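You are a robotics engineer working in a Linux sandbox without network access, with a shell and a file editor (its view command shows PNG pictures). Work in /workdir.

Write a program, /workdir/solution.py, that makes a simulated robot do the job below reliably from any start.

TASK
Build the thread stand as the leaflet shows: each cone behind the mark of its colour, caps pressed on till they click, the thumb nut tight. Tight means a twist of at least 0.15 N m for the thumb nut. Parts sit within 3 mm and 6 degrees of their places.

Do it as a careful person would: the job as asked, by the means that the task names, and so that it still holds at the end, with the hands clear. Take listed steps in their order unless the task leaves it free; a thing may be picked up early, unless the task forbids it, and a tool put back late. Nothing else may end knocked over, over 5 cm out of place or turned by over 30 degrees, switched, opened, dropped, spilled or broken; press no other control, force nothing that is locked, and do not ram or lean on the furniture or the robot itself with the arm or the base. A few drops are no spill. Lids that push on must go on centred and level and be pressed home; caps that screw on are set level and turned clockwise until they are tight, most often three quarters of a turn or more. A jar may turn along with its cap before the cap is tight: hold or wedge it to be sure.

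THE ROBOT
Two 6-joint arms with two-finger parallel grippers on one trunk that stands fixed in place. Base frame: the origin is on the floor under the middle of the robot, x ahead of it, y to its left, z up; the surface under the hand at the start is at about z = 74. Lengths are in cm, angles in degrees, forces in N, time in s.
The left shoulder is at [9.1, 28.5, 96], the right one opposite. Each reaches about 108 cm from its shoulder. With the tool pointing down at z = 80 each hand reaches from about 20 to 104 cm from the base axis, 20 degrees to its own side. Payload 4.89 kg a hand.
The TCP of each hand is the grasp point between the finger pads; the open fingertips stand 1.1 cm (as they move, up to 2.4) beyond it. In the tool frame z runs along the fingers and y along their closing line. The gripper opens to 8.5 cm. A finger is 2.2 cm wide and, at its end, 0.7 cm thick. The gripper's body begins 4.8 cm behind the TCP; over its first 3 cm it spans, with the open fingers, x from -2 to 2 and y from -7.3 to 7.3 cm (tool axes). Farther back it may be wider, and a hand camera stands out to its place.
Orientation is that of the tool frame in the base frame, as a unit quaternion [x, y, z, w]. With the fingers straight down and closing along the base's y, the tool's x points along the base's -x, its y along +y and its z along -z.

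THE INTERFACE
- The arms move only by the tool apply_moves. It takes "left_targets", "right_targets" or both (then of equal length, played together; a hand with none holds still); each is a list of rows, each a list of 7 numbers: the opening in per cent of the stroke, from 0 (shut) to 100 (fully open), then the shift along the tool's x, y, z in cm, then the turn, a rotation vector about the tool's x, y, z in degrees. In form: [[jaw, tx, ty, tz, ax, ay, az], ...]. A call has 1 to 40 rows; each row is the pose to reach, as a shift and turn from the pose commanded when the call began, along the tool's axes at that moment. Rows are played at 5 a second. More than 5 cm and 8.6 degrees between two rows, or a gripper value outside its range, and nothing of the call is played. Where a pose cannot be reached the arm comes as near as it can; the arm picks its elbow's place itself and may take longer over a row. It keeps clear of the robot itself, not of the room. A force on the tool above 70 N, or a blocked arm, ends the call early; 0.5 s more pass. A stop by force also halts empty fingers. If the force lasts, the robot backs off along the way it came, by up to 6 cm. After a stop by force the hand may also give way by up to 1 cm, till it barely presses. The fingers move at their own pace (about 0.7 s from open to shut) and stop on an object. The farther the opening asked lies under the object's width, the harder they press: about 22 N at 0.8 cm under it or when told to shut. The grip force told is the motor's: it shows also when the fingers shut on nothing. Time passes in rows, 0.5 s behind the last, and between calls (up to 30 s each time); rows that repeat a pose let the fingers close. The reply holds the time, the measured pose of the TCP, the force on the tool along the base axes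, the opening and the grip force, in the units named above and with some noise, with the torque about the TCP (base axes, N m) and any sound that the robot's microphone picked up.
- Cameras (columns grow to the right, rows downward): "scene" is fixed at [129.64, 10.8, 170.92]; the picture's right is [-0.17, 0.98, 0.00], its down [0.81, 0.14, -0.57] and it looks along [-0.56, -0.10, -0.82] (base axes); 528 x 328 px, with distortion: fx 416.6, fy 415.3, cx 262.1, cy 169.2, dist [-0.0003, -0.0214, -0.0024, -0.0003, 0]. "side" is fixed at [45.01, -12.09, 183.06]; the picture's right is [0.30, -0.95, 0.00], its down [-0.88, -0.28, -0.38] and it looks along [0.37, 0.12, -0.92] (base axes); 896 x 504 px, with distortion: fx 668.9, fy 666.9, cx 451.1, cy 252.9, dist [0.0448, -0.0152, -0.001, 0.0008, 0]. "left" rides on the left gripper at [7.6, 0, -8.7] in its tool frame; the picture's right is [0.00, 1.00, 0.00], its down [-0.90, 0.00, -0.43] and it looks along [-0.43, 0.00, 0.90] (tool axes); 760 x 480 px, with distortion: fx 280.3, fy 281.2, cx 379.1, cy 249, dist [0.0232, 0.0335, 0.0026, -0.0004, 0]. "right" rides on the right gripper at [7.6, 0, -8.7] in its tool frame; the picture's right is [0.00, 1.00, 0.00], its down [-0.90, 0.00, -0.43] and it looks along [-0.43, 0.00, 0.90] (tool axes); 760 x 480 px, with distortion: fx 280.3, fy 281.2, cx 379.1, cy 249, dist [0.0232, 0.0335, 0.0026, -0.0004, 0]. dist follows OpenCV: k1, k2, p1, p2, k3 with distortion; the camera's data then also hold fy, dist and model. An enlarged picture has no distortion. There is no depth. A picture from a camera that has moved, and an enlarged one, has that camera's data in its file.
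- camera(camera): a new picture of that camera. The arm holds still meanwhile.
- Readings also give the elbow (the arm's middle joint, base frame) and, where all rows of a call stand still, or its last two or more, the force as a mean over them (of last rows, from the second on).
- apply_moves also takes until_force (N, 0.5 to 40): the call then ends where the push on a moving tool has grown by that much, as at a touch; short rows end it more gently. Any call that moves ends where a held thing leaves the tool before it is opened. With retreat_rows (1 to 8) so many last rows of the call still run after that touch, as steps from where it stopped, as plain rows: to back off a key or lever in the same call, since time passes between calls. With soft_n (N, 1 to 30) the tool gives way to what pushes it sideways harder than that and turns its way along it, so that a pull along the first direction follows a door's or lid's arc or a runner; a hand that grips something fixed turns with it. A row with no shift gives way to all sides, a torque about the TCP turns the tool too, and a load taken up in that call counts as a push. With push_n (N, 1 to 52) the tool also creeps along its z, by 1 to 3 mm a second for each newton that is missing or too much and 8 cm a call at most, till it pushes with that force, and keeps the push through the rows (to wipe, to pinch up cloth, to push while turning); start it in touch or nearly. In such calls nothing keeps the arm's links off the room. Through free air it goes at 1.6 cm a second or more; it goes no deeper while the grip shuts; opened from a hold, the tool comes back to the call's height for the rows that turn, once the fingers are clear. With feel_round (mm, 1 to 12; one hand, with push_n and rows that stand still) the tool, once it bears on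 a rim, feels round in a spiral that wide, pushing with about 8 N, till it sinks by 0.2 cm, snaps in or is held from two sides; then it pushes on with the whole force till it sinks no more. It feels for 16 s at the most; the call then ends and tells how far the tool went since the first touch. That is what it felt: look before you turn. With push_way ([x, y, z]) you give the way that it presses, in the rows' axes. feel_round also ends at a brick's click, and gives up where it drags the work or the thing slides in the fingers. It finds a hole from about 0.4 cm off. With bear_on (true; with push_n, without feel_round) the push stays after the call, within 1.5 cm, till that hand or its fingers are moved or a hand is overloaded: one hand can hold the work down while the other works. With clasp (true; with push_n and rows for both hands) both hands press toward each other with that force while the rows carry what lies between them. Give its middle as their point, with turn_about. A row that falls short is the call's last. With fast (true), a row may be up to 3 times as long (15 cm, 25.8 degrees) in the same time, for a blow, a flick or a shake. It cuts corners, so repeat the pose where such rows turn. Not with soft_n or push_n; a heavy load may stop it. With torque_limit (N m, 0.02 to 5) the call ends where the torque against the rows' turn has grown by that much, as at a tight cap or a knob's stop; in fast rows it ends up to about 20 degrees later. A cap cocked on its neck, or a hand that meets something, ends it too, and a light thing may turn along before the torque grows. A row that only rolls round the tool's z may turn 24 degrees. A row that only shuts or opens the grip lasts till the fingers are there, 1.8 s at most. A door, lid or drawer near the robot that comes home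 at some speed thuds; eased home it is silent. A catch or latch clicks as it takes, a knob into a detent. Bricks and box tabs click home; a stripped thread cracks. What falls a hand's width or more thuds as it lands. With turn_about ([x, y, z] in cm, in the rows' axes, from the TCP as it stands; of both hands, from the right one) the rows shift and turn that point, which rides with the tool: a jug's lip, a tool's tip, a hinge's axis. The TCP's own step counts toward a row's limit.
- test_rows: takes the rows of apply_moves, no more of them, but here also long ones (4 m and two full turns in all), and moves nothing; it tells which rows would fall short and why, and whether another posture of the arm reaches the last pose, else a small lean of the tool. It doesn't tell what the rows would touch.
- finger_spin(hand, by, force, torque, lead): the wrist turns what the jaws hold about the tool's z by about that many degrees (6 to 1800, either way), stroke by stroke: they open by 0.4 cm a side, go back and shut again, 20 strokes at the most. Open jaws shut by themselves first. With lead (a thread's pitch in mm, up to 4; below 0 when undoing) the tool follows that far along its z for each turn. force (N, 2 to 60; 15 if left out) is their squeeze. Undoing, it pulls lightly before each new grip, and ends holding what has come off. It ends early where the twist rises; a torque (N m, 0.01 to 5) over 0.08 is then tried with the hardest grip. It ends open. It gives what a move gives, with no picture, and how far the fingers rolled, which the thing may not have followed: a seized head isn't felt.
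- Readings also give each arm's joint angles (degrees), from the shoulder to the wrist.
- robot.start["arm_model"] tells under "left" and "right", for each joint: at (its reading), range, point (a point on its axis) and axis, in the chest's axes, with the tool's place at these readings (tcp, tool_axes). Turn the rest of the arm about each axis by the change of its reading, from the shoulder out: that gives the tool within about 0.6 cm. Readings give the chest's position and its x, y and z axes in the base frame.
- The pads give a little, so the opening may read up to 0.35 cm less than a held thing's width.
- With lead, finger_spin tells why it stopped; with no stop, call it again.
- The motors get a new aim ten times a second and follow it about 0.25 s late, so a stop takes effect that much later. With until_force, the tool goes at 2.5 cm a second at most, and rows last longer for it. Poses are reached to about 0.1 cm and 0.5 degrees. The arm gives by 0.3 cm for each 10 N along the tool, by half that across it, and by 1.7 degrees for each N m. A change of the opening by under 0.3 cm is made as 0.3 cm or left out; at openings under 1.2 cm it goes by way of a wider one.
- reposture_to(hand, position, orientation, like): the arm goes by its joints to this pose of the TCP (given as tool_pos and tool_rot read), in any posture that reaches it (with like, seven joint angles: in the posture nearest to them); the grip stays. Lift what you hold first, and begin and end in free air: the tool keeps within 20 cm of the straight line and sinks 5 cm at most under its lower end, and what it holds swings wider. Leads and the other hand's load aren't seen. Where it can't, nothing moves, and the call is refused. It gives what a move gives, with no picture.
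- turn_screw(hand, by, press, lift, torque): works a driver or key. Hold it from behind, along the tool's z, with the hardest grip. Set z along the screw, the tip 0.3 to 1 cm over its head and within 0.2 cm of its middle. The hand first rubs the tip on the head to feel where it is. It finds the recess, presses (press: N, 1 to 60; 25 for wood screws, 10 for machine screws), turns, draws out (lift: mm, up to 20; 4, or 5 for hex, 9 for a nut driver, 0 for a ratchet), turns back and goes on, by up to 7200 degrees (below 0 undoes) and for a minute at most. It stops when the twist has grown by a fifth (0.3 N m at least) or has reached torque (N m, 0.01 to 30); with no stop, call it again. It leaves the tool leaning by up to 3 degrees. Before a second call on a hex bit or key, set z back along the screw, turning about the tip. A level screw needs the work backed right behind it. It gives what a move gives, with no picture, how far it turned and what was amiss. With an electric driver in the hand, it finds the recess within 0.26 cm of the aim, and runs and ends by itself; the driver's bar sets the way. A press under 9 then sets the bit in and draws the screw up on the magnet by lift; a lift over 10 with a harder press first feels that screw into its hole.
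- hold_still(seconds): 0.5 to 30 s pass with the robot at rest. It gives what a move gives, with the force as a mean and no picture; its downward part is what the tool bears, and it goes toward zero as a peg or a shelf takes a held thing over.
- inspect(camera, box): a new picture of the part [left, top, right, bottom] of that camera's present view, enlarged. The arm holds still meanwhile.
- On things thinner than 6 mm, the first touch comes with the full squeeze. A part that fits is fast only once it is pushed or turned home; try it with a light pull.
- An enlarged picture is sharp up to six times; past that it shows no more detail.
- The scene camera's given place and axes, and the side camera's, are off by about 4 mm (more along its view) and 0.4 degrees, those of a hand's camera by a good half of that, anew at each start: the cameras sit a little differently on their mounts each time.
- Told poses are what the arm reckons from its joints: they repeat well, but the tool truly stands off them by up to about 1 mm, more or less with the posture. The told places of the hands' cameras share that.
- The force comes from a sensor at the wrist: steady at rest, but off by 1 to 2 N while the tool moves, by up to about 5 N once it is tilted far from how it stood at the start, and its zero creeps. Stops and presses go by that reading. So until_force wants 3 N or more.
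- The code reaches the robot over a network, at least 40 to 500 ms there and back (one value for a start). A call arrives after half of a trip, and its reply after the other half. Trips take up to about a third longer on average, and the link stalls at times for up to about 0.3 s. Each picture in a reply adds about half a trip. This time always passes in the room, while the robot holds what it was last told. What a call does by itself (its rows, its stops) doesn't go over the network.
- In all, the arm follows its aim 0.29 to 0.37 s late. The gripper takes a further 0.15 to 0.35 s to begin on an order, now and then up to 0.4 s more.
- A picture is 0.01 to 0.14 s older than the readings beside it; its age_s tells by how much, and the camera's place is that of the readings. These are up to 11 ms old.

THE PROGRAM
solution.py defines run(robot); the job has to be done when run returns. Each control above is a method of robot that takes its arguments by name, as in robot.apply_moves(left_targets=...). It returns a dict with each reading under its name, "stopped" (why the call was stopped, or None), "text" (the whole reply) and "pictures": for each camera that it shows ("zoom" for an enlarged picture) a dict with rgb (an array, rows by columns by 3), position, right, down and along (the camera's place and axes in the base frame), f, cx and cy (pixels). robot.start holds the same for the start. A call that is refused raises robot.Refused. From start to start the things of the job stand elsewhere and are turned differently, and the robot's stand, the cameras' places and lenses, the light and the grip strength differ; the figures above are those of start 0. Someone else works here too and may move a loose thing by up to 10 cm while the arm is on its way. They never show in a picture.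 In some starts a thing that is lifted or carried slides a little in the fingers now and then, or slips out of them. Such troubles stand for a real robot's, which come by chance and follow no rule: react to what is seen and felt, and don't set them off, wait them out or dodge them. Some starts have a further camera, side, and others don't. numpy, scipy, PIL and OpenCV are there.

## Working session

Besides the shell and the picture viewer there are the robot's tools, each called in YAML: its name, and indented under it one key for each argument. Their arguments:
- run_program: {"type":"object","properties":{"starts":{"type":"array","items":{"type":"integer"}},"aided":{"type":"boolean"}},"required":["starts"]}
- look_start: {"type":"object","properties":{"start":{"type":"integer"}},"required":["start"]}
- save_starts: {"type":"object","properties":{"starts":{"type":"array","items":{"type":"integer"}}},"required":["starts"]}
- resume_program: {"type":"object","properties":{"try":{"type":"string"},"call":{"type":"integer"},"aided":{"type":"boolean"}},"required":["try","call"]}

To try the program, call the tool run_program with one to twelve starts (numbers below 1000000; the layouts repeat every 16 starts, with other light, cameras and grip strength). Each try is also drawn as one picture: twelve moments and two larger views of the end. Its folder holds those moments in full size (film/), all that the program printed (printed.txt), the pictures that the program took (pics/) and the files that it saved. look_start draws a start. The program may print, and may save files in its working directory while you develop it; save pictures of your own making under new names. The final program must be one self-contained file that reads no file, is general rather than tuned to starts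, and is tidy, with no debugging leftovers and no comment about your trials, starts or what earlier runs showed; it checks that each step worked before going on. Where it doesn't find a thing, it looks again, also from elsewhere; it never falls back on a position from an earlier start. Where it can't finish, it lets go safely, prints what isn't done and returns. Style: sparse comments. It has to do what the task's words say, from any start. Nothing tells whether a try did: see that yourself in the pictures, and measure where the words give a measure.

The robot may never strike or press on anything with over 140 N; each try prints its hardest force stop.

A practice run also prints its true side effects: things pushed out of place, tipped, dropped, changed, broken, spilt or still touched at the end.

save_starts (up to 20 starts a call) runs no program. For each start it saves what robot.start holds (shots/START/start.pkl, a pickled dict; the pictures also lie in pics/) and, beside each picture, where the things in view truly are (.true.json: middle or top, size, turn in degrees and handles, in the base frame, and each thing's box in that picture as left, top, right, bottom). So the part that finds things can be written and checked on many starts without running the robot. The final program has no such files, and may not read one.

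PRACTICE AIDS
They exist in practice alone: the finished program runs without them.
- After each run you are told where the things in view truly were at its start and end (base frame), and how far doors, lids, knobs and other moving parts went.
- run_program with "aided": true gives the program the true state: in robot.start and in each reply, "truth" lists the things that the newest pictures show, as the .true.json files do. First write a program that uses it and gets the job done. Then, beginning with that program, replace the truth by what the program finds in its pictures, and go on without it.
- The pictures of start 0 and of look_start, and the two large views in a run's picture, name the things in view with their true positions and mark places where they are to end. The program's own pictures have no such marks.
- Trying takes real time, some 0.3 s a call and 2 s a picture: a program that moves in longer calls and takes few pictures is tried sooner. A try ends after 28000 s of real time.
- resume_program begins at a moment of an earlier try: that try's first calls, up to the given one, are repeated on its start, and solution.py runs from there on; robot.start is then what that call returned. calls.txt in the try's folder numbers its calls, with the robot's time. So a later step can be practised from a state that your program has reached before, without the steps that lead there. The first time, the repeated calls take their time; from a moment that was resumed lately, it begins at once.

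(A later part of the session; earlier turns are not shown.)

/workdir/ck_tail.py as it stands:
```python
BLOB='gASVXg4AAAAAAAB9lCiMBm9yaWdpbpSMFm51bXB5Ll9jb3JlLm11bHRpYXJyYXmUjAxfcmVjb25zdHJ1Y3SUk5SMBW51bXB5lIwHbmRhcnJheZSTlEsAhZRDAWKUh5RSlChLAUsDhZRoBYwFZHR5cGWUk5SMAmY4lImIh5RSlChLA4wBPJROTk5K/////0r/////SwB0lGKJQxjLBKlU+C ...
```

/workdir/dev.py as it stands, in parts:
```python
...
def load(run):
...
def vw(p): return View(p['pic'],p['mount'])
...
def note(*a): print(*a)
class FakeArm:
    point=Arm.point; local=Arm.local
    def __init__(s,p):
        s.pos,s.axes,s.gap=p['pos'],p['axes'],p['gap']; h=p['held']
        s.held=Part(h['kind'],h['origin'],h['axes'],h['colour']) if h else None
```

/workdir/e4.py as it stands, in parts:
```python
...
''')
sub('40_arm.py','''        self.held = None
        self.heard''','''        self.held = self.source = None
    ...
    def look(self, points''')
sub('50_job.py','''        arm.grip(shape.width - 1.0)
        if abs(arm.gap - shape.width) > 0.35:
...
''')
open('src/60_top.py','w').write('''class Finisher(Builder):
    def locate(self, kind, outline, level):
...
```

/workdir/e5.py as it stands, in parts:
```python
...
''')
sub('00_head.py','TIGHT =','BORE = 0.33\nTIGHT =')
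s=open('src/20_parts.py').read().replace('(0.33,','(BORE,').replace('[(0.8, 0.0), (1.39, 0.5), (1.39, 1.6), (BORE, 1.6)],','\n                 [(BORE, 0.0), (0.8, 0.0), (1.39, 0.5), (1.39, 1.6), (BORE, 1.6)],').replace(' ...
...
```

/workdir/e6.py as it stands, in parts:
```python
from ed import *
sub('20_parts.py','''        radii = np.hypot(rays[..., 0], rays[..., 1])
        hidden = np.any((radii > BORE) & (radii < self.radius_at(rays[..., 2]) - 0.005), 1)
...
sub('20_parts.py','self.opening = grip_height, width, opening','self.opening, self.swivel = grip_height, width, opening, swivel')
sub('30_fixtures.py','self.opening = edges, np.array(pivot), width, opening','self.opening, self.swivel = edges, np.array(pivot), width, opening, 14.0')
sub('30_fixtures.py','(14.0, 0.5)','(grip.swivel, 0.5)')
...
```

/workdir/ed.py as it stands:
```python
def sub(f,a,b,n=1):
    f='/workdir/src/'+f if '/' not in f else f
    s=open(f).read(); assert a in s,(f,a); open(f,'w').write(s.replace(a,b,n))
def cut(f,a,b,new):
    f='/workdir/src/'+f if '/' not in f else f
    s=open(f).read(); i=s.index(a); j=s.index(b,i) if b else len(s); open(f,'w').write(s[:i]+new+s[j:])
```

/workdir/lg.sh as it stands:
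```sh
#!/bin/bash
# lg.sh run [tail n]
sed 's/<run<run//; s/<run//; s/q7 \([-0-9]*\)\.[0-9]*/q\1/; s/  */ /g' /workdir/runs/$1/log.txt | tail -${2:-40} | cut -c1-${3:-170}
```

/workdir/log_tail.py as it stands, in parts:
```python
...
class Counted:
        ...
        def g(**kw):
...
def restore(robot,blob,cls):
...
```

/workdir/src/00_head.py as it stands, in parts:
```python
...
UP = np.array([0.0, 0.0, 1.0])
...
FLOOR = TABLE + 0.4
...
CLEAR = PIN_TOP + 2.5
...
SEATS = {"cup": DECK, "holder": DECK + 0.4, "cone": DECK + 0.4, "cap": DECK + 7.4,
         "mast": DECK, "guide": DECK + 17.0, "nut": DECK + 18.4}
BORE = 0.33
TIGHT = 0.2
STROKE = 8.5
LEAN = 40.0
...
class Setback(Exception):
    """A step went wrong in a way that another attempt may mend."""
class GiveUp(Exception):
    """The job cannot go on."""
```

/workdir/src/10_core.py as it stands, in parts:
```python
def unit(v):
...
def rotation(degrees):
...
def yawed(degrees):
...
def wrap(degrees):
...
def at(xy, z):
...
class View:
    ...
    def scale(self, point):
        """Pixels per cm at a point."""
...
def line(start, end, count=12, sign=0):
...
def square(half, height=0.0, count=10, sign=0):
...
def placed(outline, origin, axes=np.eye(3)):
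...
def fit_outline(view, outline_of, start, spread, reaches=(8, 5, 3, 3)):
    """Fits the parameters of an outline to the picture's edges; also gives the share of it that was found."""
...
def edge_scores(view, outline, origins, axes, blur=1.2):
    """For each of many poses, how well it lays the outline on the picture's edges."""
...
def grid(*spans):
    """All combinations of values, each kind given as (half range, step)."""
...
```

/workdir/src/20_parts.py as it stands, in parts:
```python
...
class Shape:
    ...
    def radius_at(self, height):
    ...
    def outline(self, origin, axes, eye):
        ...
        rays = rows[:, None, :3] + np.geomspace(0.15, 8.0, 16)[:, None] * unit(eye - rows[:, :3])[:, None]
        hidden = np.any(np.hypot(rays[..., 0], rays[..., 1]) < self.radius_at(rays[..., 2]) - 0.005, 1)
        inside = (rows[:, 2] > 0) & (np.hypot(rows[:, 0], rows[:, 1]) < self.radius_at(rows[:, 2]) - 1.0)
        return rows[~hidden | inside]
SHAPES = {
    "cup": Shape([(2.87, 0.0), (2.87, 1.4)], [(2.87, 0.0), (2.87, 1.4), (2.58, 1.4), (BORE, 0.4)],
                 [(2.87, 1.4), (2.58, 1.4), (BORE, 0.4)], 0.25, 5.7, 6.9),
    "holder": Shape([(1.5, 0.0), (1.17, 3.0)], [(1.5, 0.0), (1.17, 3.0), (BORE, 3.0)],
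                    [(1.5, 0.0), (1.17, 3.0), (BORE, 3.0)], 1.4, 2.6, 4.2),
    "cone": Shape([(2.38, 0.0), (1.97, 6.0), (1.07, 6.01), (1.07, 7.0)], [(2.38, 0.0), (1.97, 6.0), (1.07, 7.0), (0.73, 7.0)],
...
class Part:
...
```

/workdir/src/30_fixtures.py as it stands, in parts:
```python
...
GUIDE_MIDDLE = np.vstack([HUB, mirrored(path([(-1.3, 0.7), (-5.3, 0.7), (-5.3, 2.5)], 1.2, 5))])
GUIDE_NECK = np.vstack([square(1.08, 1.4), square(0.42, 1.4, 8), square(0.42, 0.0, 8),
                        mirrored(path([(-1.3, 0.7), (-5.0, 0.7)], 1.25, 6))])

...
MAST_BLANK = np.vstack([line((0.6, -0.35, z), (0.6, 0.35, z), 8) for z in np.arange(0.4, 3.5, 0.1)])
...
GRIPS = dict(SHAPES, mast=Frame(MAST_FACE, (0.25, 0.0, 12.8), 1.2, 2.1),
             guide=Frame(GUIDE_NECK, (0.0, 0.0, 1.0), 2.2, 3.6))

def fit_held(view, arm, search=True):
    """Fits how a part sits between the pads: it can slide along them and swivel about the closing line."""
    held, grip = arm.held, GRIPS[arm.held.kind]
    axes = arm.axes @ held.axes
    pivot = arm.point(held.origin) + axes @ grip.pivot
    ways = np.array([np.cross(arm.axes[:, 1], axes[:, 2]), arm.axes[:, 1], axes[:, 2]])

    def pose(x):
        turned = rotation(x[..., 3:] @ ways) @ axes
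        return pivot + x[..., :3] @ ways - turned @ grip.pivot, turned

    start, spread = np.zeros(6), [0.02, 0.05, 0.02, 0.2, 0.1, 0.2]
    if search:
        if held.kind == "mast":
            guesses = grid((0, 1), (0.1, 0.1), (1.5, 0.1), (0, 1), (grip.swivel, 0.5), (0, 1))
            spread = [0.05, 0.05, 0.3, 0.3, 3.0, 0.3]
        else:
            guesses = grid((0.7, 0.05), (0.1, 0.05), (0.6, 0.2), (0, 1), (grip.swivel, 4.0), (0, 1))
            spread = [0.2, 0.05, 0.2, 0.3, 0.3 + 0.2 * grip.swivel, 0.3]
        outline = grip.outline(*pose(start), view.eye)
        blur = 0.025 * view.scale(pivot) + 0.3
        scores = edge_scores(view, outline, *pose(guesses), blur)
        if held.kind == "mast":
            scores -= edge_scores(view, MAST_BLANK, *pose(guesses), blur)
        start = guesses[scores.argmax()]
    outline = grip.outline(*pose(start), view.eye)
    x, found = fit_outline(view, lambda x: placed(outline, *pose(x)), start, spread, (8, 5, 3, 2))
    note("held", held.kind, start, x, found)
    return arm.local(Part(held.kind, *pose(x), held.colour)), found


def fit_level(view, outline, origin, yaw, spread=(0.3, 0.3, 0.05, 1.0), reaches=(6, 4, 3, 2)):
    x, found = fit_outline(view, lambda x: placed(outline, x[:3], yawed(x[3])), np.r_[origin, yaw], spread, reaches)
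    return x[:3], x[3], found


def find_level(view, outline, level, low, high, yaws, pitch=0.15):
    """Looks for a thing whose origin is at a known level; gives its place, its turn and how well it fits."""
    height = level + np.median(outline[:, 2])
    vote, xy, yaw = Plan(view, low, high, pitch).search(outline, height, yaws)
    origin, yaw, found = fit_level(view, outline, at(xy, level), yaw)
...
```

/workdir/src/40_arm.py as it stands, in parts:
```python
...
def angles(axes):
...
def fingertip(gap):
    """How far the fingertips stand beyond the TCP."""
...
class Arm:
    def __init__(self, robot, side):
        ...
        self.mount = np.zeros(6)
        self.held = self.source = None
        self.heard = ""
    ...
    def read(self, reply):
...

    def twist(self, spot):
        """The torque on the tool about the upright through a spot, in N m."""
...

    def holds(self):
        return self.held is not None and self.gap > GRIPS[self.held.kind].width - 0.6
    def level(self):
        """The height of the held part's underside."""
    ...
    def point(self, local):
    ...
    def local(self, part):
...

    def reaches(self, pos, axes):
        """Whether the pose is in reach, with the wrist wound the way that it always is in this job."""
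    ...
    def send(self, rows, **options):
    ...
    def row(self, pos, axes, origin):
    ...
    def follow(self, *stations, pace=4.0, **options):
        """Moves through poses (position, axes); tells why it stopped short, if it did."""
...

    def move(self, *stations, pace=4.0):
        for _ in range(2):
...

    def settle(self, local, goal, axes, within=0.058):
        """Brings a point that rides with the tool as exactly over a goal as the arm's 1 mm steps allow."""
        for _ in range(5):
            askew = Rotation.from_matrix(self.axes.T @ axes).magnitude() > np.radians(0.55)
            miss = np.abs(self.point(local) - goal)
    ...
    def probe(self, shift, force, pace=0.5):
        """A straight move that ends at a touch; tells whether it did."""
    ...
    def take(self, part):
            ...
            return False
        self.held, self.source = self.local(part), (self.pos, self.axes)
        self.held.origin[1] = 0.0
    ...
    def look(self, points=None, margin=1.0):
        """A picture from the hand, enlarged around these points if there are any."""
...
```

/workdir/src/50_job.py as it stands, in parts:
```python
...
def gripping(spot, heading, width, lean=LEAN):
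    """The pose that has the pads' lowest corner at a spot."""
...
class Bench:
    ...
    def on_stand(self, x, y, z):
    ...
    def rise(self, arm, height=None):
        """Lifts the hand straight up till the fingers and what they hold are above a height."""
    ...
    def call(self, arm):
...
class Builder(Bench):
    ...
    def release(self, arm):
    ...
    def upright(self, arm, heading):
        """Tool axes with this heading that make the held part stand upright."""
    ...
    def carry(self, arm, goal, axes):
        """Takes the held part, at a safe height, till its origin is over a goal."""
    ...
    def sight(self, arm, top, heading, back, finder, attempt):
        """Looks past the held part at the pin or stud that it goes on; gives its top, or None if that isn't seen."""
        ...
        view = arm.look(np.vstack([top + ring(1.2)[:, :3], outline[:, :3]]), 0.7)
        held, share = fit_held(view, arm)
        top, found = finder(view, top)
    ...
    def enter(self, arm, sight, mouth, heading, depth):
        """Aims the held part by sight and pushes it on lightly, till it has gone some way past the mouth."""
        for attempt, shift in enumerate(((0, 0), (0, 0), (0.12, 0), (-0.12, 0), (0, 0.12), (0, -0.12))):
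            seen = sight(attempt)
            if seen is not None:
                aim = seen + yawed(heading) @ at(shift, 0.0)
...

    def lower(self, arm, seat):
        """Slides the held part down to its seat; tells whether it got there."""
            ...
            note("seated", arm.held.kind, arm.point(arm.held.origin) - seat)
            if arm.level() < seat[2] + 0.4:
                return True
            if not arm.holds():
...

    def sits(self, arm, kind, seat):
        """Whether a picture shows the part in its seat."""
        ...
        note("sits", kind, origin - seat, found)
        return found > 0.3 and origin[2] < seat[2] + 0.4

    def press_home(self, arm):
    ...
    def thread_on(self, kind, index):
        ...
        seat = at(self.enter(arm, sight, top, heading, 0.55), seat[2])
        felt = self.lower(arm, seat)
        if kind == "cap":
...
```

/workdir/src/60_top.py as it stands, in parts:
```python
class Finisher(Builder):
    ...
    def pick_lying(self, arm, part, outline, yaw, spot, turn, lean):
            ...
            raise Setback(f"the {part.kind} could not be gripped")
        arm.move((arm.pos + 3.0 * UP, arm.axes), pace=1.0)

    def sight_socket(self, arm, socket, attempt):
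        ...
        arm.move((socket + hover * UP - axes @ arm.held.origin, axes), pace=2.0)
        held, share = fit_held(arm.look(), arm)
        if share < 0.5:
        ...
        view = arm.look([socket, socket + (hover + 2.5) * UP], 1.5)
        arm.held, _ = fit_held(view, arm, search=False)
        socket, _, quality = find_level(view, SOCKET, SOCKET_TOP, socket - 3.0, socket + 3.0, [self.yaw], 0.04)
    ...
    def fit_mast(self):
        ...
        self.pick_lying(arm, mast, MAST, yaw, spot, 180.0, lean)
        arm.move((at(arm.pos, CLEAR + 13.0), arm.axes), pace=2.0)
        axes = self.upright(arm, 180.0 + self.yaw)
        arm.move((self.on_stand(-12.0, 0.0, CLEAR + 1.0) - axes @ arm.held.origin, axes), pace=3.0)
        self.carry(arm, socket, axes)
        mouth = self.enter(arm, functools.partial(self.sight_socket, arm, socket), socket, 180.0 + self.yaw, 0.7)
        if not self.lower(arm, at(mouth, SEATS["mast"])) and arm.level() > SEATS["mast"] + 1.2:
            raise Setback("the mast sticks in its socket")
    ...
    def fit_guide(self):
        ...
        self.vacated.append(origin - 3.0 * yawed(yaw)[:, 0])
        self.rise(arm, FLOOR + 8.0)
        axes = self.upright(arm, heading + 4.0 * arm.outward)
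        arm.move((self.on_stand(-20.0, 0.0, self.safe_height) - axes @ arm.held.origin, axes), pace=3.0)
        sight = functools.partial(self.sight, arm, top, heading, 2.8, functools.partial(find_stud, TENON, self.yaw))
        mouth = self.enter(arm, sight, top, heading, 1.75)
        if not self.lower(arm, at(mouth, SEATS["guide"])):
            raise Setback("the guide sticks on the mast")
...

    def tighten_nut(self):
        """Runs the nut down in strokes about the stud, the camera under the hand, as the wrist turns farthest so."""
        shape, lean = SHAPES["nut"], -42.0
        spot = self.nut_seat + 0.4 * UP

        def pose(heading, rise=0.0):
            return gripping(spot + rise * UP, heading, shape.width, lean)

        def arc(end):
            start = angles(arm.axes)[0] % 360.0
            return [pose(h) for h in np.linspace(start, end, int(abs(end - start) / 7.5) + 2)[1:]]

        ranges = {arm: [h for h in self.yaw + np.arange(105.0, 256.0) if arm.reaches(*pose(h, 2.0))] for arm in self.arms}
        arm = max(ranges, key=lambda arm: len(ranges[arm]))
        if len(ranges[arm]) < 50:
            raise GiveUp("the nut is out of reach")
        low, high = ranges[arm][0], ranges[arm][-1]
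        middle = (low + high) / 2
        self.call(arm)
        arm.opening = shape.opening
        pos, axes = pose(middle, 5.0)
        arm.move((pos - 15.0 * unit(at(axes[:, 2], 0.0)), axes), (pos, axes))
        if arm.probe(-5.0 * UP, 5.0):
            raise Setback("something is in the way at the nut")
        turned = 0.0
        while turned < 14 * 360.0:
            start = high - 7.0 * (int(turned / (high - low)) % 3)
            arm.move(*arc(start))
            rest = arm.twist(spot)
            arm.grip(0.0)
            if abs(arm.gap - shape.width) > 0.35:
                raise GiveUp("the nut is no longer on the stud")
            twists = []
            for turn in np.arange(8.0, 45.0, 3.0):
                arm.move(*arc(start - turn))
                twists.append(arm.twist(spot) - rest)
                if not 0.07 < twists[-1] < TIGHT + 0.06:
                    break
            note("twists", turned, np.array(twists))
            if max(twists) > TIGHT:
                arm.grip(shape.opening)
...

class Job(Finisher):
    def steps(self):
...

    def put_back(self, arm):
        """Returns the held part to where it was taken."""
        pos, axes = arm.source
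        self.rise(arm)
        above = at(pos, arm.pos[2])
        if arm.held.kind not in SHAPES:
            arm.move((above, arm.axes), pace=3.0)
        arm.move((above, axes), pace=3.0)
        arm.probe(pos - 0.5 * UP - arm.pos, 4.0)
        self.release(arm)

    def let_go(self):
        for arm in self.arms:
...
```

View /workdir/v/a.png

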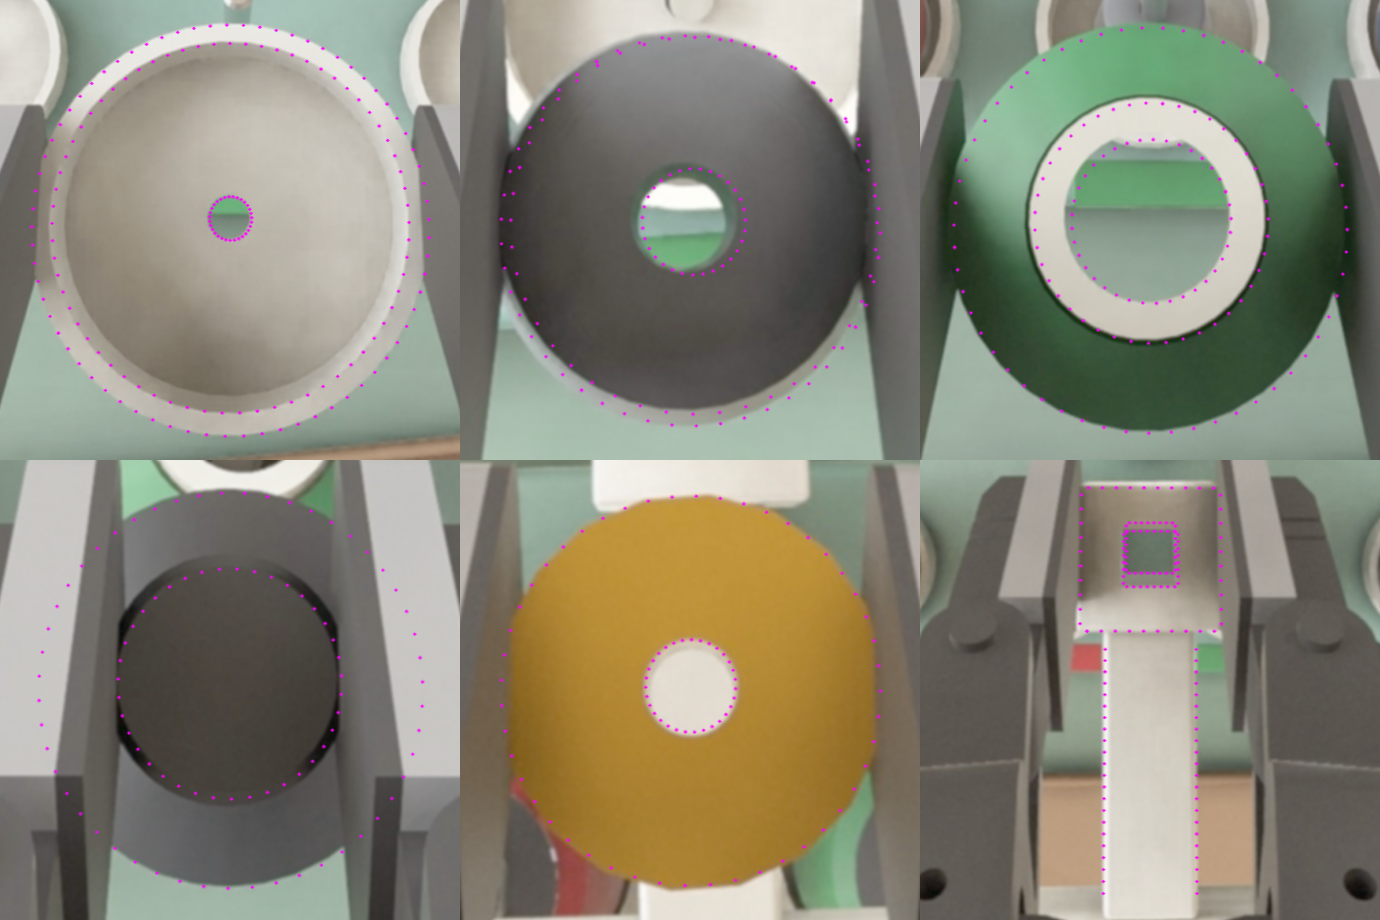

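```bash
cd /workdir && cat > p1.py <<'E'
from ed import *
sub('20_parts.py','''        hidden = np.any(np.hypot(rays[..., 0], rays[..., 1]) < self.radius_at(rays[..., 2]) - 0.005, 1)
''','''        off_axis = np.hypot(rays[..., 0], rays[..., 1])
        hidden = np.any((off_axis > BORE) & (off_axis < self.radius_at(rays[..., 2]) - 0.005), 1)
''')
sub('20_parts.py','[(1.5, 0.0), (1.17, 3.0), (BORE, 3.0)],\n                    [','[(1.5, 0.0), (1.17, 3.0), (BORE, 3.0), (BORE, 0.0)],\n                    [')
sub('30_fixtures.py','''GUIDE_NECK = np.vstack([square(1.08, 1.4), square(0.42, 1.4, 8), square(0.42, 0.0, 8),
''','''GUIDE_NECK = np.vstack([square(1.08, 1.4), square(0.42, 1.4, 8), line((-0.42, -0.4, 0.0), (-0.42, 0.4, 0.0), 16),
''')
cut('30_fixtures.py','def fit_held','def fit_level','''def fit_held(view, arm, search=True):
    """Fits how a part sits between the pads: it can slide along them and swivel about the closing line."""
    held, grip = arm.held, GRIPS[arm.held.kind]
    axes = arm.axes @ held.axes
    pivot = arm.point(held.origin) + axes @ grip.pivot
    ways = np.array([np.cross(arm.axes[:, 1], axes[:, 2]), arm.axes[:, 1], axes[:, 2]])

    def pose(x):
        turned = rotation(x[..., 3:] @ ways) @ axes
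        return pivot + x[..., :3] @ ways - turned @ grip.pivot, turned

    def visible(x):
        outline = grip.outline(*pose(x), view.eye)
        return outline[~arm.covers(view.eye, placed(outline, *pose(x))[:, :3])]

    def fit(guesses, spread):
        blur = 0.025 * view.scale(pivot) + 0.3
        scores = edge_scores(view, visible(np.zeros(6)), *pose(guesses), blur)
        if held.kind == "mast":
            scores -= edge_scores(view, MAST_BLANK, *pose(guesses), blur)
        start = guesses[scores.argmax()]
        outline = visible(start)
        return fit_outline(view, lambda x: placed(outline, *pose(x)), start, spread, (8, 5, 3, 2))

    if held.kind == "mast":
        still = grid((0, 1), (0.1, 0.1), (0, 1), (0, 1), (1.5, 0.25), (0, 1)), [0.05, 0.05, 0.1, 0.3, 1.0, 0.3]
        moved = grid((0, 1), (0.1, 0.1), (0.9, 0.1), (0, 1), (grip.swivel, 0.5), (0, 1)), [0.05, 0.05, 0.3, 0.3, 3.0, 0.3]
    else:
        still = grid((0.7, 0.05), (0.1, 0.05), (0, 1), (0, 1), (0, 1), (0, 1)), [0.2, 0.05, 0.05, 0.3, 0.5, 0.3]
        moved = (grid((0.7, 0.05), (0.1, 0.05), (0.4, 0.2), (0, 1), (grip.swivel, 3.0), (0, 1)),
                 [0.2, 0.05, 0.2, 0.3, 0.3 + 0.2 * grip.swivel, 0.3])
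    x, found = fit(*still) if search else fit(np.zeros((1, 6)), [0.02, 0.05, 0.02, 0.2, 0.1, 0.2])
    if search:
        sunk = np.r_[0, 0, moved[0][:, 2].max() - 0.2, 0, 0, 0]
        other, better = fit(moved[0] - sunk, moved[1])
        note("both", x, found, other, better)
        if better > found + MARGIN:
            x, found = other, better
    note("held", held.kind, x, x, found)
    return arm.local(Part(held.kind, *pose(x), held.colour)), found


''')
sub('00_head.py','BORE = 0.33\n','BORE = 0.33\nMARGIN = 0.1\n')
sub('40_arm.py','''    def reaches(self''','''    def covers(self, eye, points):
        """Which points the pads hide from an eye."""
        rays = points[:, None] + np.linspace(0.0, 5.0, 26)[:, None] * unit(eye - points)[:, None]
        x, y, z = np.moveaxis((rays - self.pos) @ self.axes, -1, 0)
        return np.any((np.abs(x) < 1.1) & (np.abs(np.abs(y) - self.gap / 2 - 0.7) < 0.65) & (z < fingertip(self.gap)), 1)

    def reaches(self''')
sub('/workdir/dev.py','point=Arm.point;','point=Arm.point; covers=Arm.covers;')
E
python3 p1.py; cat > e2.py <<'E'
import dev
from dev import *
import collections, multiprocessing as mp
D=pickle.load(open('held016.pkl','rb'))
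def one(a):
    i,sw,dz=a; s,k,p=D[i]; R=[]
    dev.note=lambda *a: R.append(a)
    v=vw(p); arm=FakeArm(p); g=GRIPS[arm.held.kind]; h=arm.held
    # prior that is wrong by the opposite of a true slide
    pv=h.origin+h.axes@g.pivot; T=rotation([0,-sw,0]); ax=T@h.axes
    arm.held=Part(h.kind,pv-ax@g.pivot+dz*ax[:,2],ax)
    q,f=fit_held(v,arm); b=R[0]
    e=(q.origin-h.origin)@h.axes; tilt=np.degrees(np.arctan2(q.axes[0,2],-q.axes[2,2])-np.arctan2(h.axes[0,2],-h.axes[2,2]))
    return h.kind,b[2],b[4],np.hypot(*e[:2]),e[2],wrap(tilt),b[3][4],b[3][2],f'{s}:{k}'
if __name__=='__main__':
  cv2.setNumThreads(1)
  with mp.Pool() as P:
    for sw,dz in eval(sys.argv[1]):
        idx=[i for i in range(len(D)) if D[i][2]['held']['kind'] in (sys.argv[2] if len(sys.argv)>2 else 'cup holder cone cap nut guide mast').split()]
        R=P.map(one,[(i,sw,dz) for i in idx]); print('swivel',sw,'dz',dz)
        for kind in GRIPS:
            r=[x for x in R if x[0]==kind]
            if not r: continue
            a=np.array([x[1:8] for x in r]); gain=a[:,1]-a[:,0]
            print(f' {kind:7s} still {a[:,0].min():.2f}/{np.median(a[:,0]):.2f} gain {gain.min():.2f}/{np.median(gain):.2f}/{gain.max():.2f} lat {np.median(a[:,2]):.2f}/{a[:,2].max():.2f} dz {a[:,3].min():.2f}/{np.median(a[:,3]):.2f}/{a[:,3].max():.2f} tilt {a[:,4].min():.1f}/{np.median(a[:,4]):.1f}/{a[:,4].max():.1f}', [x[8] for x,g in zip(r,gain) if g>.1] if sw==0==dz else '')
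E
nproc; time python3 e2.py "[(0,0),(6,0),(-6,0),(0,.5)]"
```

```text
2
swivel 0 dz 0
 cup     still 0.74/0.83 gain -0.12/-0.01/0.09 lat 0.04/0.11 dz -0.02/0.03/0.10 tilt -0.0/-0.0/0.0 []
 holder  still 0.49/0.67 gain -0.15/0.02/0.16 lat 0.04/0.18 dz -0.10/-0.00/0.13 tilt -0.3/0.1/3.3 ['161:31', '162:32', '165:30', '167:33', '172:35']
 cone    still 0.48/0.67 gain -0.04/0.05/0.24 lat 0.06/0.15 dz -0.03/0.03/0.14 tilt -1.3/-0.1/0.1 ['160:47', '161:43', '162:40', '162:59', '163:45', '163:53', '164:39']
 cap     still 0.51/0.60 gain -0.18/0.02/0.21 lat 0.03/0.10 dz -0.01/0.00/0.29 tilt -2.7/-0.0/2.9 ['160:55', '161:55', '161:59', '165:67', '165:71', '172:61']
 nut     still 0.36/0.50 gain -0.18/-0.01/0.18 lat 0.05/0.08 dz -0.01/0.01/0.11 tilt -0.0/-0.0/0.0 ['160:78', '161:78', '164:78']
 mast    still 0.70/0.78 gain -0.04/0.00/0.12 lat 0.11/0.40 dz -0.05/-0.01/0.06 tilt -0.8/0.4/1.8 ['161:71']
 guide   still 0.47/0.77 gain -0.06/0.00/0.27 lat 0.05/0.14 dz -0.00/0.00/0.26 tilt -0.1/0.0/5.4 ['163:88']
swivel 6 dz 0
 cup     still 0.60/0.68 gain 0.04/0.14/0.24 lat 0.06/0.11 dz -0.01/0.04/0.14 tilt -2.5/0.1/5.9 
 holder  still 0.38/0.53 gain -0.12/0.11/0.39 lat 0.24/0.38 dz -0.10/0.02/0.17 tilt -6.5/0.4/6.1 
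 cone    still 0.34/0.43 gain -0.09/0.18/0.40 lat 0.13/0.61 dz -0.02/0.07/0.15 tilt -1.1/0.2/5.8 
 cap     still 0.33/0.39 gain 0.07/0.23/0.42 lat 0.03/0.10 dz -0.02/0.07/0.29 tilt -2.8/0.4/6.0 
 nut     still 0.28/0.49 gain -0.01/0.07/0.19 lat 0.17/0.19 dz 0.00/0.03/0.18 tilt 6.0/6.0/6.0 
 mast    still 0.56/0.68 gain -0.02/0.14/0.32 lat 0.25/1.12 dz -0.14/-0.01/0.10 tilt -0.9/1.0/5.1 
 guide   still 0.61/0.69 gain -0.05/0.02/0.25 lat 0.15/0.27 dz -0.11/0.01/0.16 tilt -0.4/6.0/6.0 
swivel -6 dz 0
 cup     still 0.62/0.73 gain -0.01/0.10/0.19 lat 0.08/0.13 dz 0.00/0.05/0.14 tilt -6.0/-5.9/2.0 
 holder  still 0.46/0.58 gain -0.08/0.09/0.20 lat 0.26/0.37 dz -0.11/0.01/0.14 tilt -6.3/-6.0/3.4 
 cone    still 0.36/0.50 gain 0.08/0.24/0.34 lat 0.08/0.72 dz -0.03/0.06/0.14 tilt -6.0/-0.4/0.0 
 cap     still 0.25/0.45 gain -0.03/0.20/0.50 lat 0.04/0.20 dz -0.01/0.05/0.33 tilt -6.0/-0.8/2.9 
 nut     still 0.39/0.56 gain -0.08/0.03/0.16 lat 0.14/0.20 dz 0.01/0.02/0.16 tilt -6.0/-6.0/-6.0 
 mast    still 0.54/0.64 gain 0.03/0.17/0.32 lat 0.25/1.17 dz -0.15/0.01/0.09 tilt -5.2/0.2/4.4 
 guide   still 0.49/0.56 gain 0.05/0.18/0.31 lat 0.05/0.15 dz -0.11/0.02/0.23 tilt -6.0/0.1/5.8 
swivel 0 dz 0.5
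 cup     still 0.13/0.21 gain 0.41/0.59/0.73 lat 0.05/0.11 dz -0.03/0.05/0.12 tilt -6.5/0.5/4.7 
 holder  still 0.25/0.42 gain 0.00/0.25/0.39 lat 0.05/0.36 dz -0.13/0.00/0.50 tilt -7.0/0.1/3.2 
 cone    still 0.23/0.34 gain 0.19/0.35/0.49 lat 0.08/0.16 dz -0.04/0.05/0.12 tilt -1.3/-0.5/0.0 
 cap     still 0.32/0.58 gain -0.20/0.08/0.35 lat 0.04/0.14 dz -0.04/0.49/0.51 tilt -3.0/-0.0/3.0 
 nut     still 0.26/0.47 gain 0.05/0.11/0.26 lat 0.06/0.08 dz -0.10/0.11/0.51 tilt -0.0/-0.0/0.0 
 mast    still 0.53/0.69 gain 0.04/0.14/0.27 lat 0.28/0.61 dz -0.14/0.04/0.50 tilt -2.7/0.0/1.8 
 guide   still 0.57/0.63 gain 0.03/0.14/0.21 lat 0.04/0.08 dz -0.04/0.10/0.49 tilt -0.3/0.0/4.7 
real	1m23.813s
user	2m25.279s
sys	0m14.498s
```

```bash
cd /workdir && cat > p2.py <<'E'
from ed import *
sub('00_head.py','MARGIN = 0.1\n','')
cut('30_fixtures.py','def fit_held','def fit_level','''def fit_held(view, arm, margin=None):
    """Fits how a part sits between the pads: it can slide along them and swivel about the closing line.

    Such a slide is believed only if it fits better by the margin; without a margin, the pose is just refined.
    """
    held, grip = arm.held, GRIPS[arm.held.kind]
    axes = arm.axes @ held.axes
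    pivot = arm.point(held.origin) + axes @ grip.pivot
    ways = np.array([np.cross(arm.axes[:, 1], axes[:, 2]), arm.axes[:, 1], axes[:, 2]])

    def pose(x):
        turned = rotation(x[..., 3:] @ ways) @ axes
        return pivot + x[..., :3] @ ways - turned @ grip.pivot, turned

    def visible(x):
        outline = grip.outline(*pose(x), view.eye)
        return outline[~arm.covers(view.eye, placed(outline, *pose(x))[:, :3])]

    def fit(guesses, spread):
        blur = 0.025 * view.scale(pivot) + 0.3
        scores = edge_scores(view, visible(np.zeros(6)), *pose(guesses), blur)
        if held.kind == "mast":
            scores -= edge_scores(view, MAST_BLANK, *pose(guesses), blur)
        start = guesses[scores.argmax()]
        outline = visible(start)
        return fit_outline(view, lambda x: placed(outline, *pose(x)), start, spread, (8, 5, 3, 2))

    none, across, along = (0, 1), (0.1, 0.05), (0.7, 0.05)
    if margin is None:
        fits = [fit(np.zeros((1, 6)), [0.02, 0.05, 0.02, 0.2, 0.1, 0.2])]
    elif held.kind == "mast":
        fits = [fit(grid(none, across, none, none, (1.5, 0.25), none), [0.05, 0.05, 0.1, 0.3, 1.0, 0.3]),
                fit(grid(none, across, (0.9, 0.1), none, (grip.swivel, 0.5), none) - [0, 0, 0.7, 0, 0, 0],
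                    [0.05, 0.05, 0.3, 0.3, 3.0, 0.3])]
    else:
        fits = [fit(grid(along, across, none, none, none, none), [0.2, 0.05, 0.05, 0.3, 0.5, 0.3]),
                fit(grid(along, across, (0.4, 0.2), none, (grip.swivel, 3.0), none) - [0, 0, 0.2, 0, 0, 0],
                    [0.2, 0.05, 0.2, 0.3, 0.3 + 0.2 * grip.swivel, 0.3])]
    x, found = fits[-1] if fits[-1][1] > fits[0][1] + (margin or 0.0) else fits[0]
    note("held", held.kind, fits[-1][0], x, fits[-1][1] - fits[0][1], found)
    return arm.local(Part(held.kind, *pose(x), held.colour)), found


''')
# arm
sub('40_arm.py','self.held = self.source = None','self.held, self.route = None, []')
cut('40_arm.py','    def twist(self','    def holds','''    def twist(self, spot, readings):
        """The mean torque on the resting tool about the upright through a spot, in N m."""
        total = 0.0
        for _ in range(readings):
            self.read(self.robot.hold_still(seconds=0.5))
            total += self.reply[self.side + "_wrist_torque"][2] + np.cross(self.pos - spot, self.force)[2] / 100.0
        return total / readings

''')
cut('40_arm.py','    def move(self','    def settle','''    def askew(self, axes):
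        return np.degrees(Rotation.from_matrix(self.axes.T @ axes).magnitude())

    def move(self, *stations, pace=4.0):
        for _ in range(2):
            stopped = self.follow(*stations, pace=pace)
            if stopped:
                raise Setback(f"the {self.side} arm was stopped: {stopped}")
            if np.linalg.norm(self.pos - stations[-1][0]) < 0.6 and self.askew(stations[-1][1]) < 3.0:
                return
            stations = stations[-1:]
        raise Setback(f"the {self.side} arm did not get to its place")

    def convey(self, pos, axes):
        """Moves with the held part, and keeps the station in mind for the way back."""
        self.move((pos, axes), pace=3.0)
        self.route.append((pos, axes))

    def swing(self, spot, degrees):
        """Turns the hand about the upright through a spot."""
        turns = [yawed(turn) for turn in np.linspace(0.0, degrees, int(abs(degrees) / 7.5) + 2)[1:]]
        self.send([self.row(spot + turn @ (self.pos - spot), turn @ self.axes, (self.pos, self.axes)) for turn in turns],
                  torque_limit=0.6)

''')
sub('40_arm.py','askew = Rotation.from_matrix(self.axes.T @ axes).magnitude() > np.radians(0.55)','askew = self.askew(axes) > 0.55')
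sub('40_arm.py','self.held, self.source = self.local(part), (self.pos, self.axes)','self.held, self.route = self.local(part), [(self.pos, self.axes)]')
# job
sub('50_job.py','held, share = fit_held(view, arm)','held, share = fit_held(view, arm, MARGINS[attempt % 2])')
sub('00_head.py','BORE = 0.33\n','BORE = 0.33\nMARGINS = (0.1, -0.1)\n')
sub('50_job.py','''        for attempt, shift in enumerate(((0, 0), (0, 0), (0.12, 0), (-0.12, 0), (0, 0.12), (0, -0.12))):
            seen = sight(attempt)
''','''        taken = arm.held
        for attempt, shift in enumerate(((0, 0), (0, 0), (0.12, 0), (-0.12, 0), (0, 0.12), (0, -0.12))):
            arm.held = taken
            seen = sight(attempt)
''')
sub('50_job.py','''    def lower(self, arm, seat):''','''    def lower(self, arm, seat, within):''')
sub('50_job.py','if arm.level() < seat[2] + 0.4:\n                return True','if arm.level() < seat[2] + within:\n                return True')
sub('50_job.py','felt = self.lower(arm, seat)','felt = self.lower(arm, seat, 0.7 if kind == "cap" else 0.4)')
sub('50_job.py','def sits(self, arm, kind, seat):','def sits(self, arm, kind, seat, within=0.4):')
sub('50_job.py','origin[2] < seat[2] + 0.4\n','origin[2] < seat[2] + within\n')
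# top
sub('60_top.py','''        arm.move((arm.pos + 3.0 * UP, arm.axes), pace=1.0)
''','''        arm.move((arm.pos + 3.0 * UP, arm.axes), pace=1.0)
''')
sub('60_top.py','held, share = fit_held(arm.look(), arm)','held, share = fit_held(arm.look(), arm, MARGINS[attempt % 2])')
sub('60_top.py','fit_held(view, arm, search=False)','fit_held(view, arm)')
sub('60_top.py','''        arm.move((at(arm.pos, CLEAR + 13.0), arm.axes), pace=2.0)
        axes = self.upright(arm, 180.0 + self.yaw)
        arm.move((self.on_stand(-12.0, 0.0, CLEAR + 1.0) - axes @ arm.held.origin, axes), pace=3.0)
        self.carry(arm, socket, axes)
''','''        arm.convey(at(arm.pos, CLEAR + 13.0), arm.axes)
        axes = self.upright(arm, 180.0 + self.yaw)
        arm.convey(self.on_stand(-12.0, 0.0, CLEAR + 1.0) - axes @ arm.held.origin, axes)
        self.carry(arm, socket, axes)
''')
sub('60_top.py','''        if not self.lower(arm, at(mouth, SEATS["mast"])) and arm.level() > SEATS["mast"] + 1.2:''','''        if not self.lower(arm, at(mouth, SEATS["mast"]), 0.4) and arm.level() > SEATS["mast"] + 1.2:''')
sub('60_top.py','''        self.rise(arm, FLOOR + 8.0)
        axes = self.upright(arm, heading + 4.0 * arm.outward)
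        arm.move((self.on_stand(-20.0, 0.0, self.safe_height) - axes @ arm.held.origin, axes), pace=3.0)
''','''        arm.convey(arm.pos + 5.0 * UP, arm.axes)
        axes = self.upright(arm, heading + 4.0 * arm.outward)
        arm.convey(self.on_stand(-20.0, 0.0, self.safe_height) - axes @ arm.held.origin, axes)
''')
sub('60_top.py','''        if not self.lower(arm, at(mouth, SEATS["guide"])):''','''        if not self.lower(arm, at(mouth, SEATS["guide"]), 0.3) and arm.level() > SEATS["guide"] + 0.75:''')
cut('60_top.py','    def tighten_nut','class Job','''    def tighten_nut(self):
        """Runs the nut down in strokes about the stud, the camera under the hand, as the wrist turns farthest so."""
        shape, spot = SHAPES["nut"], self.nut_seat + 0.4 * UP

        def pose(heading, rise=0.0):
            return gripping(spot + rise * UP, heading, shape.width, -42.0)

        def wind(end):
            start = angles(arm.axes)[0] % 360.0
            arm.move(*[pose(heading) for heading in np.linspace(start, end, int(abs(end - start) / 7.5) + 2)[1:]])

        ranges = {arm: [h for h in self.yaw + np.arange(105.0, 256.0) if arm.reaches(*pose(h, 2.0))] for arm in self.arms}
        arm = max(ranges, key=lambda arm: len(ranges[arm]))
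        if len(ranges[arm]) < 50:
            raise GiveUp("the nut is out of reach")
        low, high = ranges[arm][0], ranges[arm][-1]
        middle = (low + high) / 2
        self.call(arm)
        arm.opening = shape.opening
        pos, axes = pose(middle, 5.0)
        near = pos - 28.0 * unit(at(pos - arm.root, 0.0))
        arm.move((near, arm.axes), (near, axes), (pos, axes))
        if arm.probe(-5.0 * UP, 5.0):
            raise Setback("something is in the way at the nut")
        twist, firm = 0.0, 0
        for stroke in range(int(12 * 360 / (high - low))):
            testing = twist > TIGHT / 2
            start = (middle + 15.0 if testing else high) - 7.0 * (stroke % 4 if testing else stroke % 2)
            wind(start)
            arm.grip(0.0)
            if abs(arm.gap - shape.width) > 0.35:
                raise GiveUp("the nut is no longer on the stud")
            arm.swing(spot, -12.0 if testing else low - start)
            # The sensor's zero depends on the pose, so it is read again with the fingers open.
            twist = arm.twist(spot, 3 if testing else 1)
            arm.grip(shape.opening)
            twist -= arm.twist(spot, 3 if testing else 1)
            note("twist", stroke, testing, twist)
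            if testing and twist > TIGHT:
                firm += 1
                if firm >= 2 and self.sits(arm, "nut", self.nut_seat, 0.25):
                    return
                if firm == 6:
                    raise GiveUp("the nut is tight, but not seen to be down on the guide")
        raise GiveUp("the nut does not get tight")


''')
cut('60_top.py','    def put_back','    def let_go','''    def put_back(self, arm):
        """Returns the held part to where it was taken, by the way that it came."""
        self.rise(arm)
        pos, axes = arm.route[0]
        arm.move(*(arm.route[:0:-1] or [(at(pos, arm.pos[2]), axes)]), pace=3.0)
        arm.probe(pos - 0.5 * UP - arm.pos, 4.0)
        self.release(arm)

''')
E
python3 p2.py; ./ck.sh 016_start162 1; cat > res.py <<'E'
@guarded
def run(robot):
    job=restore(robot,BLOB,Job)
    for a in job.arms: a.route=[]
    steps=job.steps()[-LEFT:]
    try:
        for name,step in steps:
            note('=====',name); job.attempt(step)
    except GiveUp as e: print(e)
    job.let_go()
E
echo "LEFT=1" >> ck_tail.py; ./build.sh log_tail.py ck_tail.py res.py
```

```text
CHECKPOINT 1 445
```

resume_program:
  try: "016_start162"
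  call: 445

```text
start 162: the program ran to its end; ended at 1269 s after 152 calls; force stops 0; side effects: none; picture: runs/017_start162/film.png
truly, at the start (base frame, cm): thread stand base middle [87.8, -16.2, 79.1], turned -89.0 degrees; cone cup middle [70.0, 8.0, 75.1], turned -87.0 degrees; cone holder middle [69.6, 15.9, 75.9], turned -87.0 degrees; yellow overlocker cone middle [89.8, -42.3, 77.9], turned -99.0 degrees; cone cup middle [79.2, 16.3, 75.1], turned -87.0 degrees; cone holder middle [79.6, 8.4, 75.9], turned -87.0 degrees; red overlocker cone middle [89.1, 8.9, 77.9], turned -87.0 degrees; cone cup middle [70.8, -39.3, 75.1], turned -99.0 degrees; cone holder middle [80.3, -40.8, 75.9], turned -99.0 degrees; green overlocker cone middle [87.3, -57.9, 77.9], turned -99.0 degrees; cone cup middle [79.1, -48.6, 75.1], turned -99.0 degrees; cone holder middle [69.6, -47.1, 75.9], turned -99.0 degrees; blue overlocker cone middle [88.4, 24.7, 77.9], turned -87.0 degrees; square mast middle [66.8, -15.5, 75.0], turned 41.0 degrees; thread guide middle [72.5, -15.4, 75.1], turned 92.0 degrees; cone cap middle [78.8, 24.2, 75.4], turned -87.0 degrees
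truly, at the end (base frame, cm): thread stand base middle [87.9, -16.2, 79.1], turned -89.0 degrees; cone cup middle [86.1, -12.3, 76.2], turned -75.0 degrees; cone holder middle [86.0, -4.5, 77.4], turned -99.0 degrees; yellow overlocker cone middle [85.9, -4.5, 79.4], turned -75.0 degrees; cone cup middle [86.0, -4.6, 76.2], turned -100.0 degrees; cone holder middle [86.1, -12.4, 77.4], turned -99.0 degrees; red overlocker cone middle [86.1, -12.4, 79.4], turned -87.0 degrees; cone cup middle [86.3, -20.2, 76.2], turned -83.0 degrees; cone holder middle [86.3, -20.1, 77.4], turned -83.0 degrees; green overlocker cone middle [86.3, -20.1, 79.4], turned -59.0 degrees; cone cup middle [86.4, -27.9, 76.2], turned -83.0 degrees; cone holder middle [86.4, -28.0, 77.4], turned -86.0 degrees; blue overlocker cone middle [86.4, -28.0, 79.4], turned -122.0 degrees; square mast middle [92.0, -16.1, 85.3], turned 1.0 degrees; thread guide middle [88.6, -16.1, 93.1], turned -90.0 degrees; cone cap middle [85.9, -4.5, 83.9], turned -110.0 degrees
```

```bash
cd /workdir; cat runs/017_start162/printed.txt; grep -E "^(twist|sits|SETBACK)" runs/017_start162/log.txt | tr '\n' ';'; echo; ./lg.sh 017_start162 28 150; head -8 runs/017_start162/log.txt | cut -c1-170
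```

```text
twist 0 False 0.05;twist 1 False 0.14;twist 2 True 0.04;twist 3 False 0.01;twist 4 False 0.07;twist 5 False 0.05;twist 6 False 0.03;twist 7 False 0.02;twist 8 False 0.06;twist 9 False 0.02;twist 10 False 0.01;twist 11 False 0.01;twist 12 False 0.09;twist 13 False 0.03;twist 14 False -0.03;twist 15 False 0.00;twist 16 False 0.37;twist 17 True 0.17;twist 18 True 0.11;twist 19 True 0.37;twist 20 True 0.23;sits nut [-0.01  0.02  0.09] 0.57;
twist 18 True 0.11
 . 1233.80 r move<wind<tighten_nut [ 91.08 -16.22 96.82] [179.7 -42.3] g 4.16 F [-0.3 -1.8 -0.9] T 0.19 q7
 . 1235.40 r grip<tighten_nut<attempt [ 91.08 -16.21 96.82] [179.6 -42.3] g 2.71 F [-0.2 -1.8 -0.7] T 0.17 q7
 . 1236.70 r swing<tighten_nut<attempt [ 91.15 -16.01 96.83] [168.5 -42.2] g 2.67 F [ 2.1 -3. -0.7] T 0.70 q18
 . 1237.90 r twist<tighten_nut<attempt [ 91.13 -16.01 96.83] [168.7 -42.2] g 2.67 F [ 2.1 -2.7 -0.6] T 0.63 q18
 . 1239.20 r twist<tighten_nut<attempt [ 91.14 -16.03 96.83] [168.6 -42.3] g 2.67 F [ 2. -2.1 -0.6] T 0.58 q18
 . 1240.40 r twist<tighten_nut<attempt [ 91.13 -16.04 96.83] [168.6 -42.3] g 2.67 F [ 1.8 -1.9 -0.5] T 0.53 q18
 . 1242.10 r grip<tighten_nut<attempt [ 91.05 -16.06 96.82] [167.9 -42.3] g 4.16 F [ 0.5 -2. -0.8] T 0.21 q18
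 . 1243.40 r twist<tighten_nut<attempt [ 91.05 -16.06 96.83] [167.9 -42.3] g 4.16 F [-0.3 -2. -0.8] T 0.21 q18
 . 1244.70 r twist<tighten_nut<attempt [ 91.05 -16.06 96.83] [167.9 -42.3] g 4.16 F [-0.3 -2. -0.8] T 0.21 q18
 . 1246.00 r twist<tighten_nut<attempt [ 91.05 -16.06 96.83] [167.9 -42.3] g 4.16 F [-0.4 -2. -0.8] T 0.20 q18
twist 19 True 0.37
 . 1248.10 r move<wind<tighten_nut [ 91.1 -16.47 96.76] [-159.2 -41.4] g 4.16 F [-0.4 -2.5 -0.6] T 0.20 q-11
 . 1249.90 r grip<tighten_nut<attempt [ 91.08 -16.5 96.78] [-159.1 -41.8] g 2.77 F [-0.4 -2.8 -0.3] T 0.22 q-11
 . 1251.20 r swing<tighten_nut<attempt [ 91.1 -16.34 96.79] [-170.4 -42. ] g 2.81 F [ 1.1 -2.8 -0.4] T 0.58 q-1
 . 1252.40 r twist<tighten_nut<attempt [ 91.1 -16.34 96.79] [-170.4 -42. ] g 2.81 F [ 1.1 -2.6 -0.5] T 0.53 q-1
 . 1253.70 r twist<tighten_nut<attempt [ 91.1 -16.34 96.79] [-170.5 -42. ] g 2.81 F [ 1.1 -2.6 -0.4] T 0.49 q-1
 . 1254.90 r twist<tighten_nut<attempt [ 91.1 -16.34 96.79] [-170.5 -42. ] g 2.81 F [ 1.1 -2.6 -0.4] T 0.45 q-1
 . 1256.70 r grip<tighten_nut<attempt [ 91.02 -16.27 96.81] [-171.2 -42. ] g 4.16 F [ 0.5 -2.7 -0.8] T 0.26 q-0
 . 1257.90 r twist<tighten_nut<attempt [ 91.02 -16.27 96.81] [-171.2 -42. ] g 4.16 F [ 0.3 -2.6 -1. ] T 0.25 q-0
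 . 1259.20 r twist<tighten_nut<attempt [ 91.02 -16.27 96.81] [-171.2 -42. ] g 4.16 F [ 0.3 -2.6 -1. ] T 0.26 q-0
 . 1260.50 r twist<tighten_nut<attempt [ 91.02 -16.27 96.81] [-171.2 -42. ] g 4.16 F [ 0.3 -2.6 -1. ] T 0.26 q-0
twist 20 True 0.23
 PIC 0 right sits
sits nut [-0.01 0.02 0.09] 0.57
 . 1262.80 r grip<let_go [ 91.02 -16.27 96.81] [-171.2 -42. ] g 5.35 F [ 0.3 -2.6 -1. ] T 0.27 q-0
 . 1264.20 r move<rise<park [ 91.08 -16.33 99.42] [-171.2 -42. ] g 5.35 F [ 0.2 -2.2 -1. ] T 0.21 q-0
 . 1269.10 r move<park<let_go [ 54.03 -48.05 104.13] [-34.8 15. ] g 5.35 F [ 0.1 0. -0.3] T 0.03 q-167
===== tightening the thumb nut
  . 937.60 r move<tighten_nut<attempt [ 91.02 -16.26 101.72] [-173.9  -41.8] g 4.19 F [ 0.1 -2.5 -1.3] T 0.23 q7 2.00
  . 940.90 r probe<tighten_nut<attempt [ 91.04 -16.31  96.79] [-173.8  -41.8] g 4.19 F [ 0.1 -2.  -0.7] T 0.19 q7 1.90
  . 943.90 r move<wind<tighten_nut [ 91.66 -16.89  96.76] [-103.1  -42. ] g 4.19 F [-1.1 -2.4  0.2] T -0.09 q7 -76.30
  . 945.80 r grip<tighten_nut<attempt [ 91.66 -16.9   96.78] [-103.1  -41.9] g 2.81 F [-1.2 -2.4  0.3] T -0.08 q7 -76.30
  . 950.40 r swing<tighten_nut<attempt [ 91.59 -15.5   96.75] [114.8 -41.4] g 2.81 F [ 0.   0.2 -0.7] T 0.18 q7 82.00
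  . 951.70 r twist<tighten_nut<attempt [ 91.59 -15.5   96.75] [114.9 -41.4] g 2.81 F [-0.1  0.3 -0.5] T 0.19 q7 81.80
  . 953.40 r grip<tighten_nut<attempt [ 91.53 -15.57  96.76] [115.  -41.6] g 4.22 F [-0.9  0.  -0.4] T 0.12 q7 81.80
```

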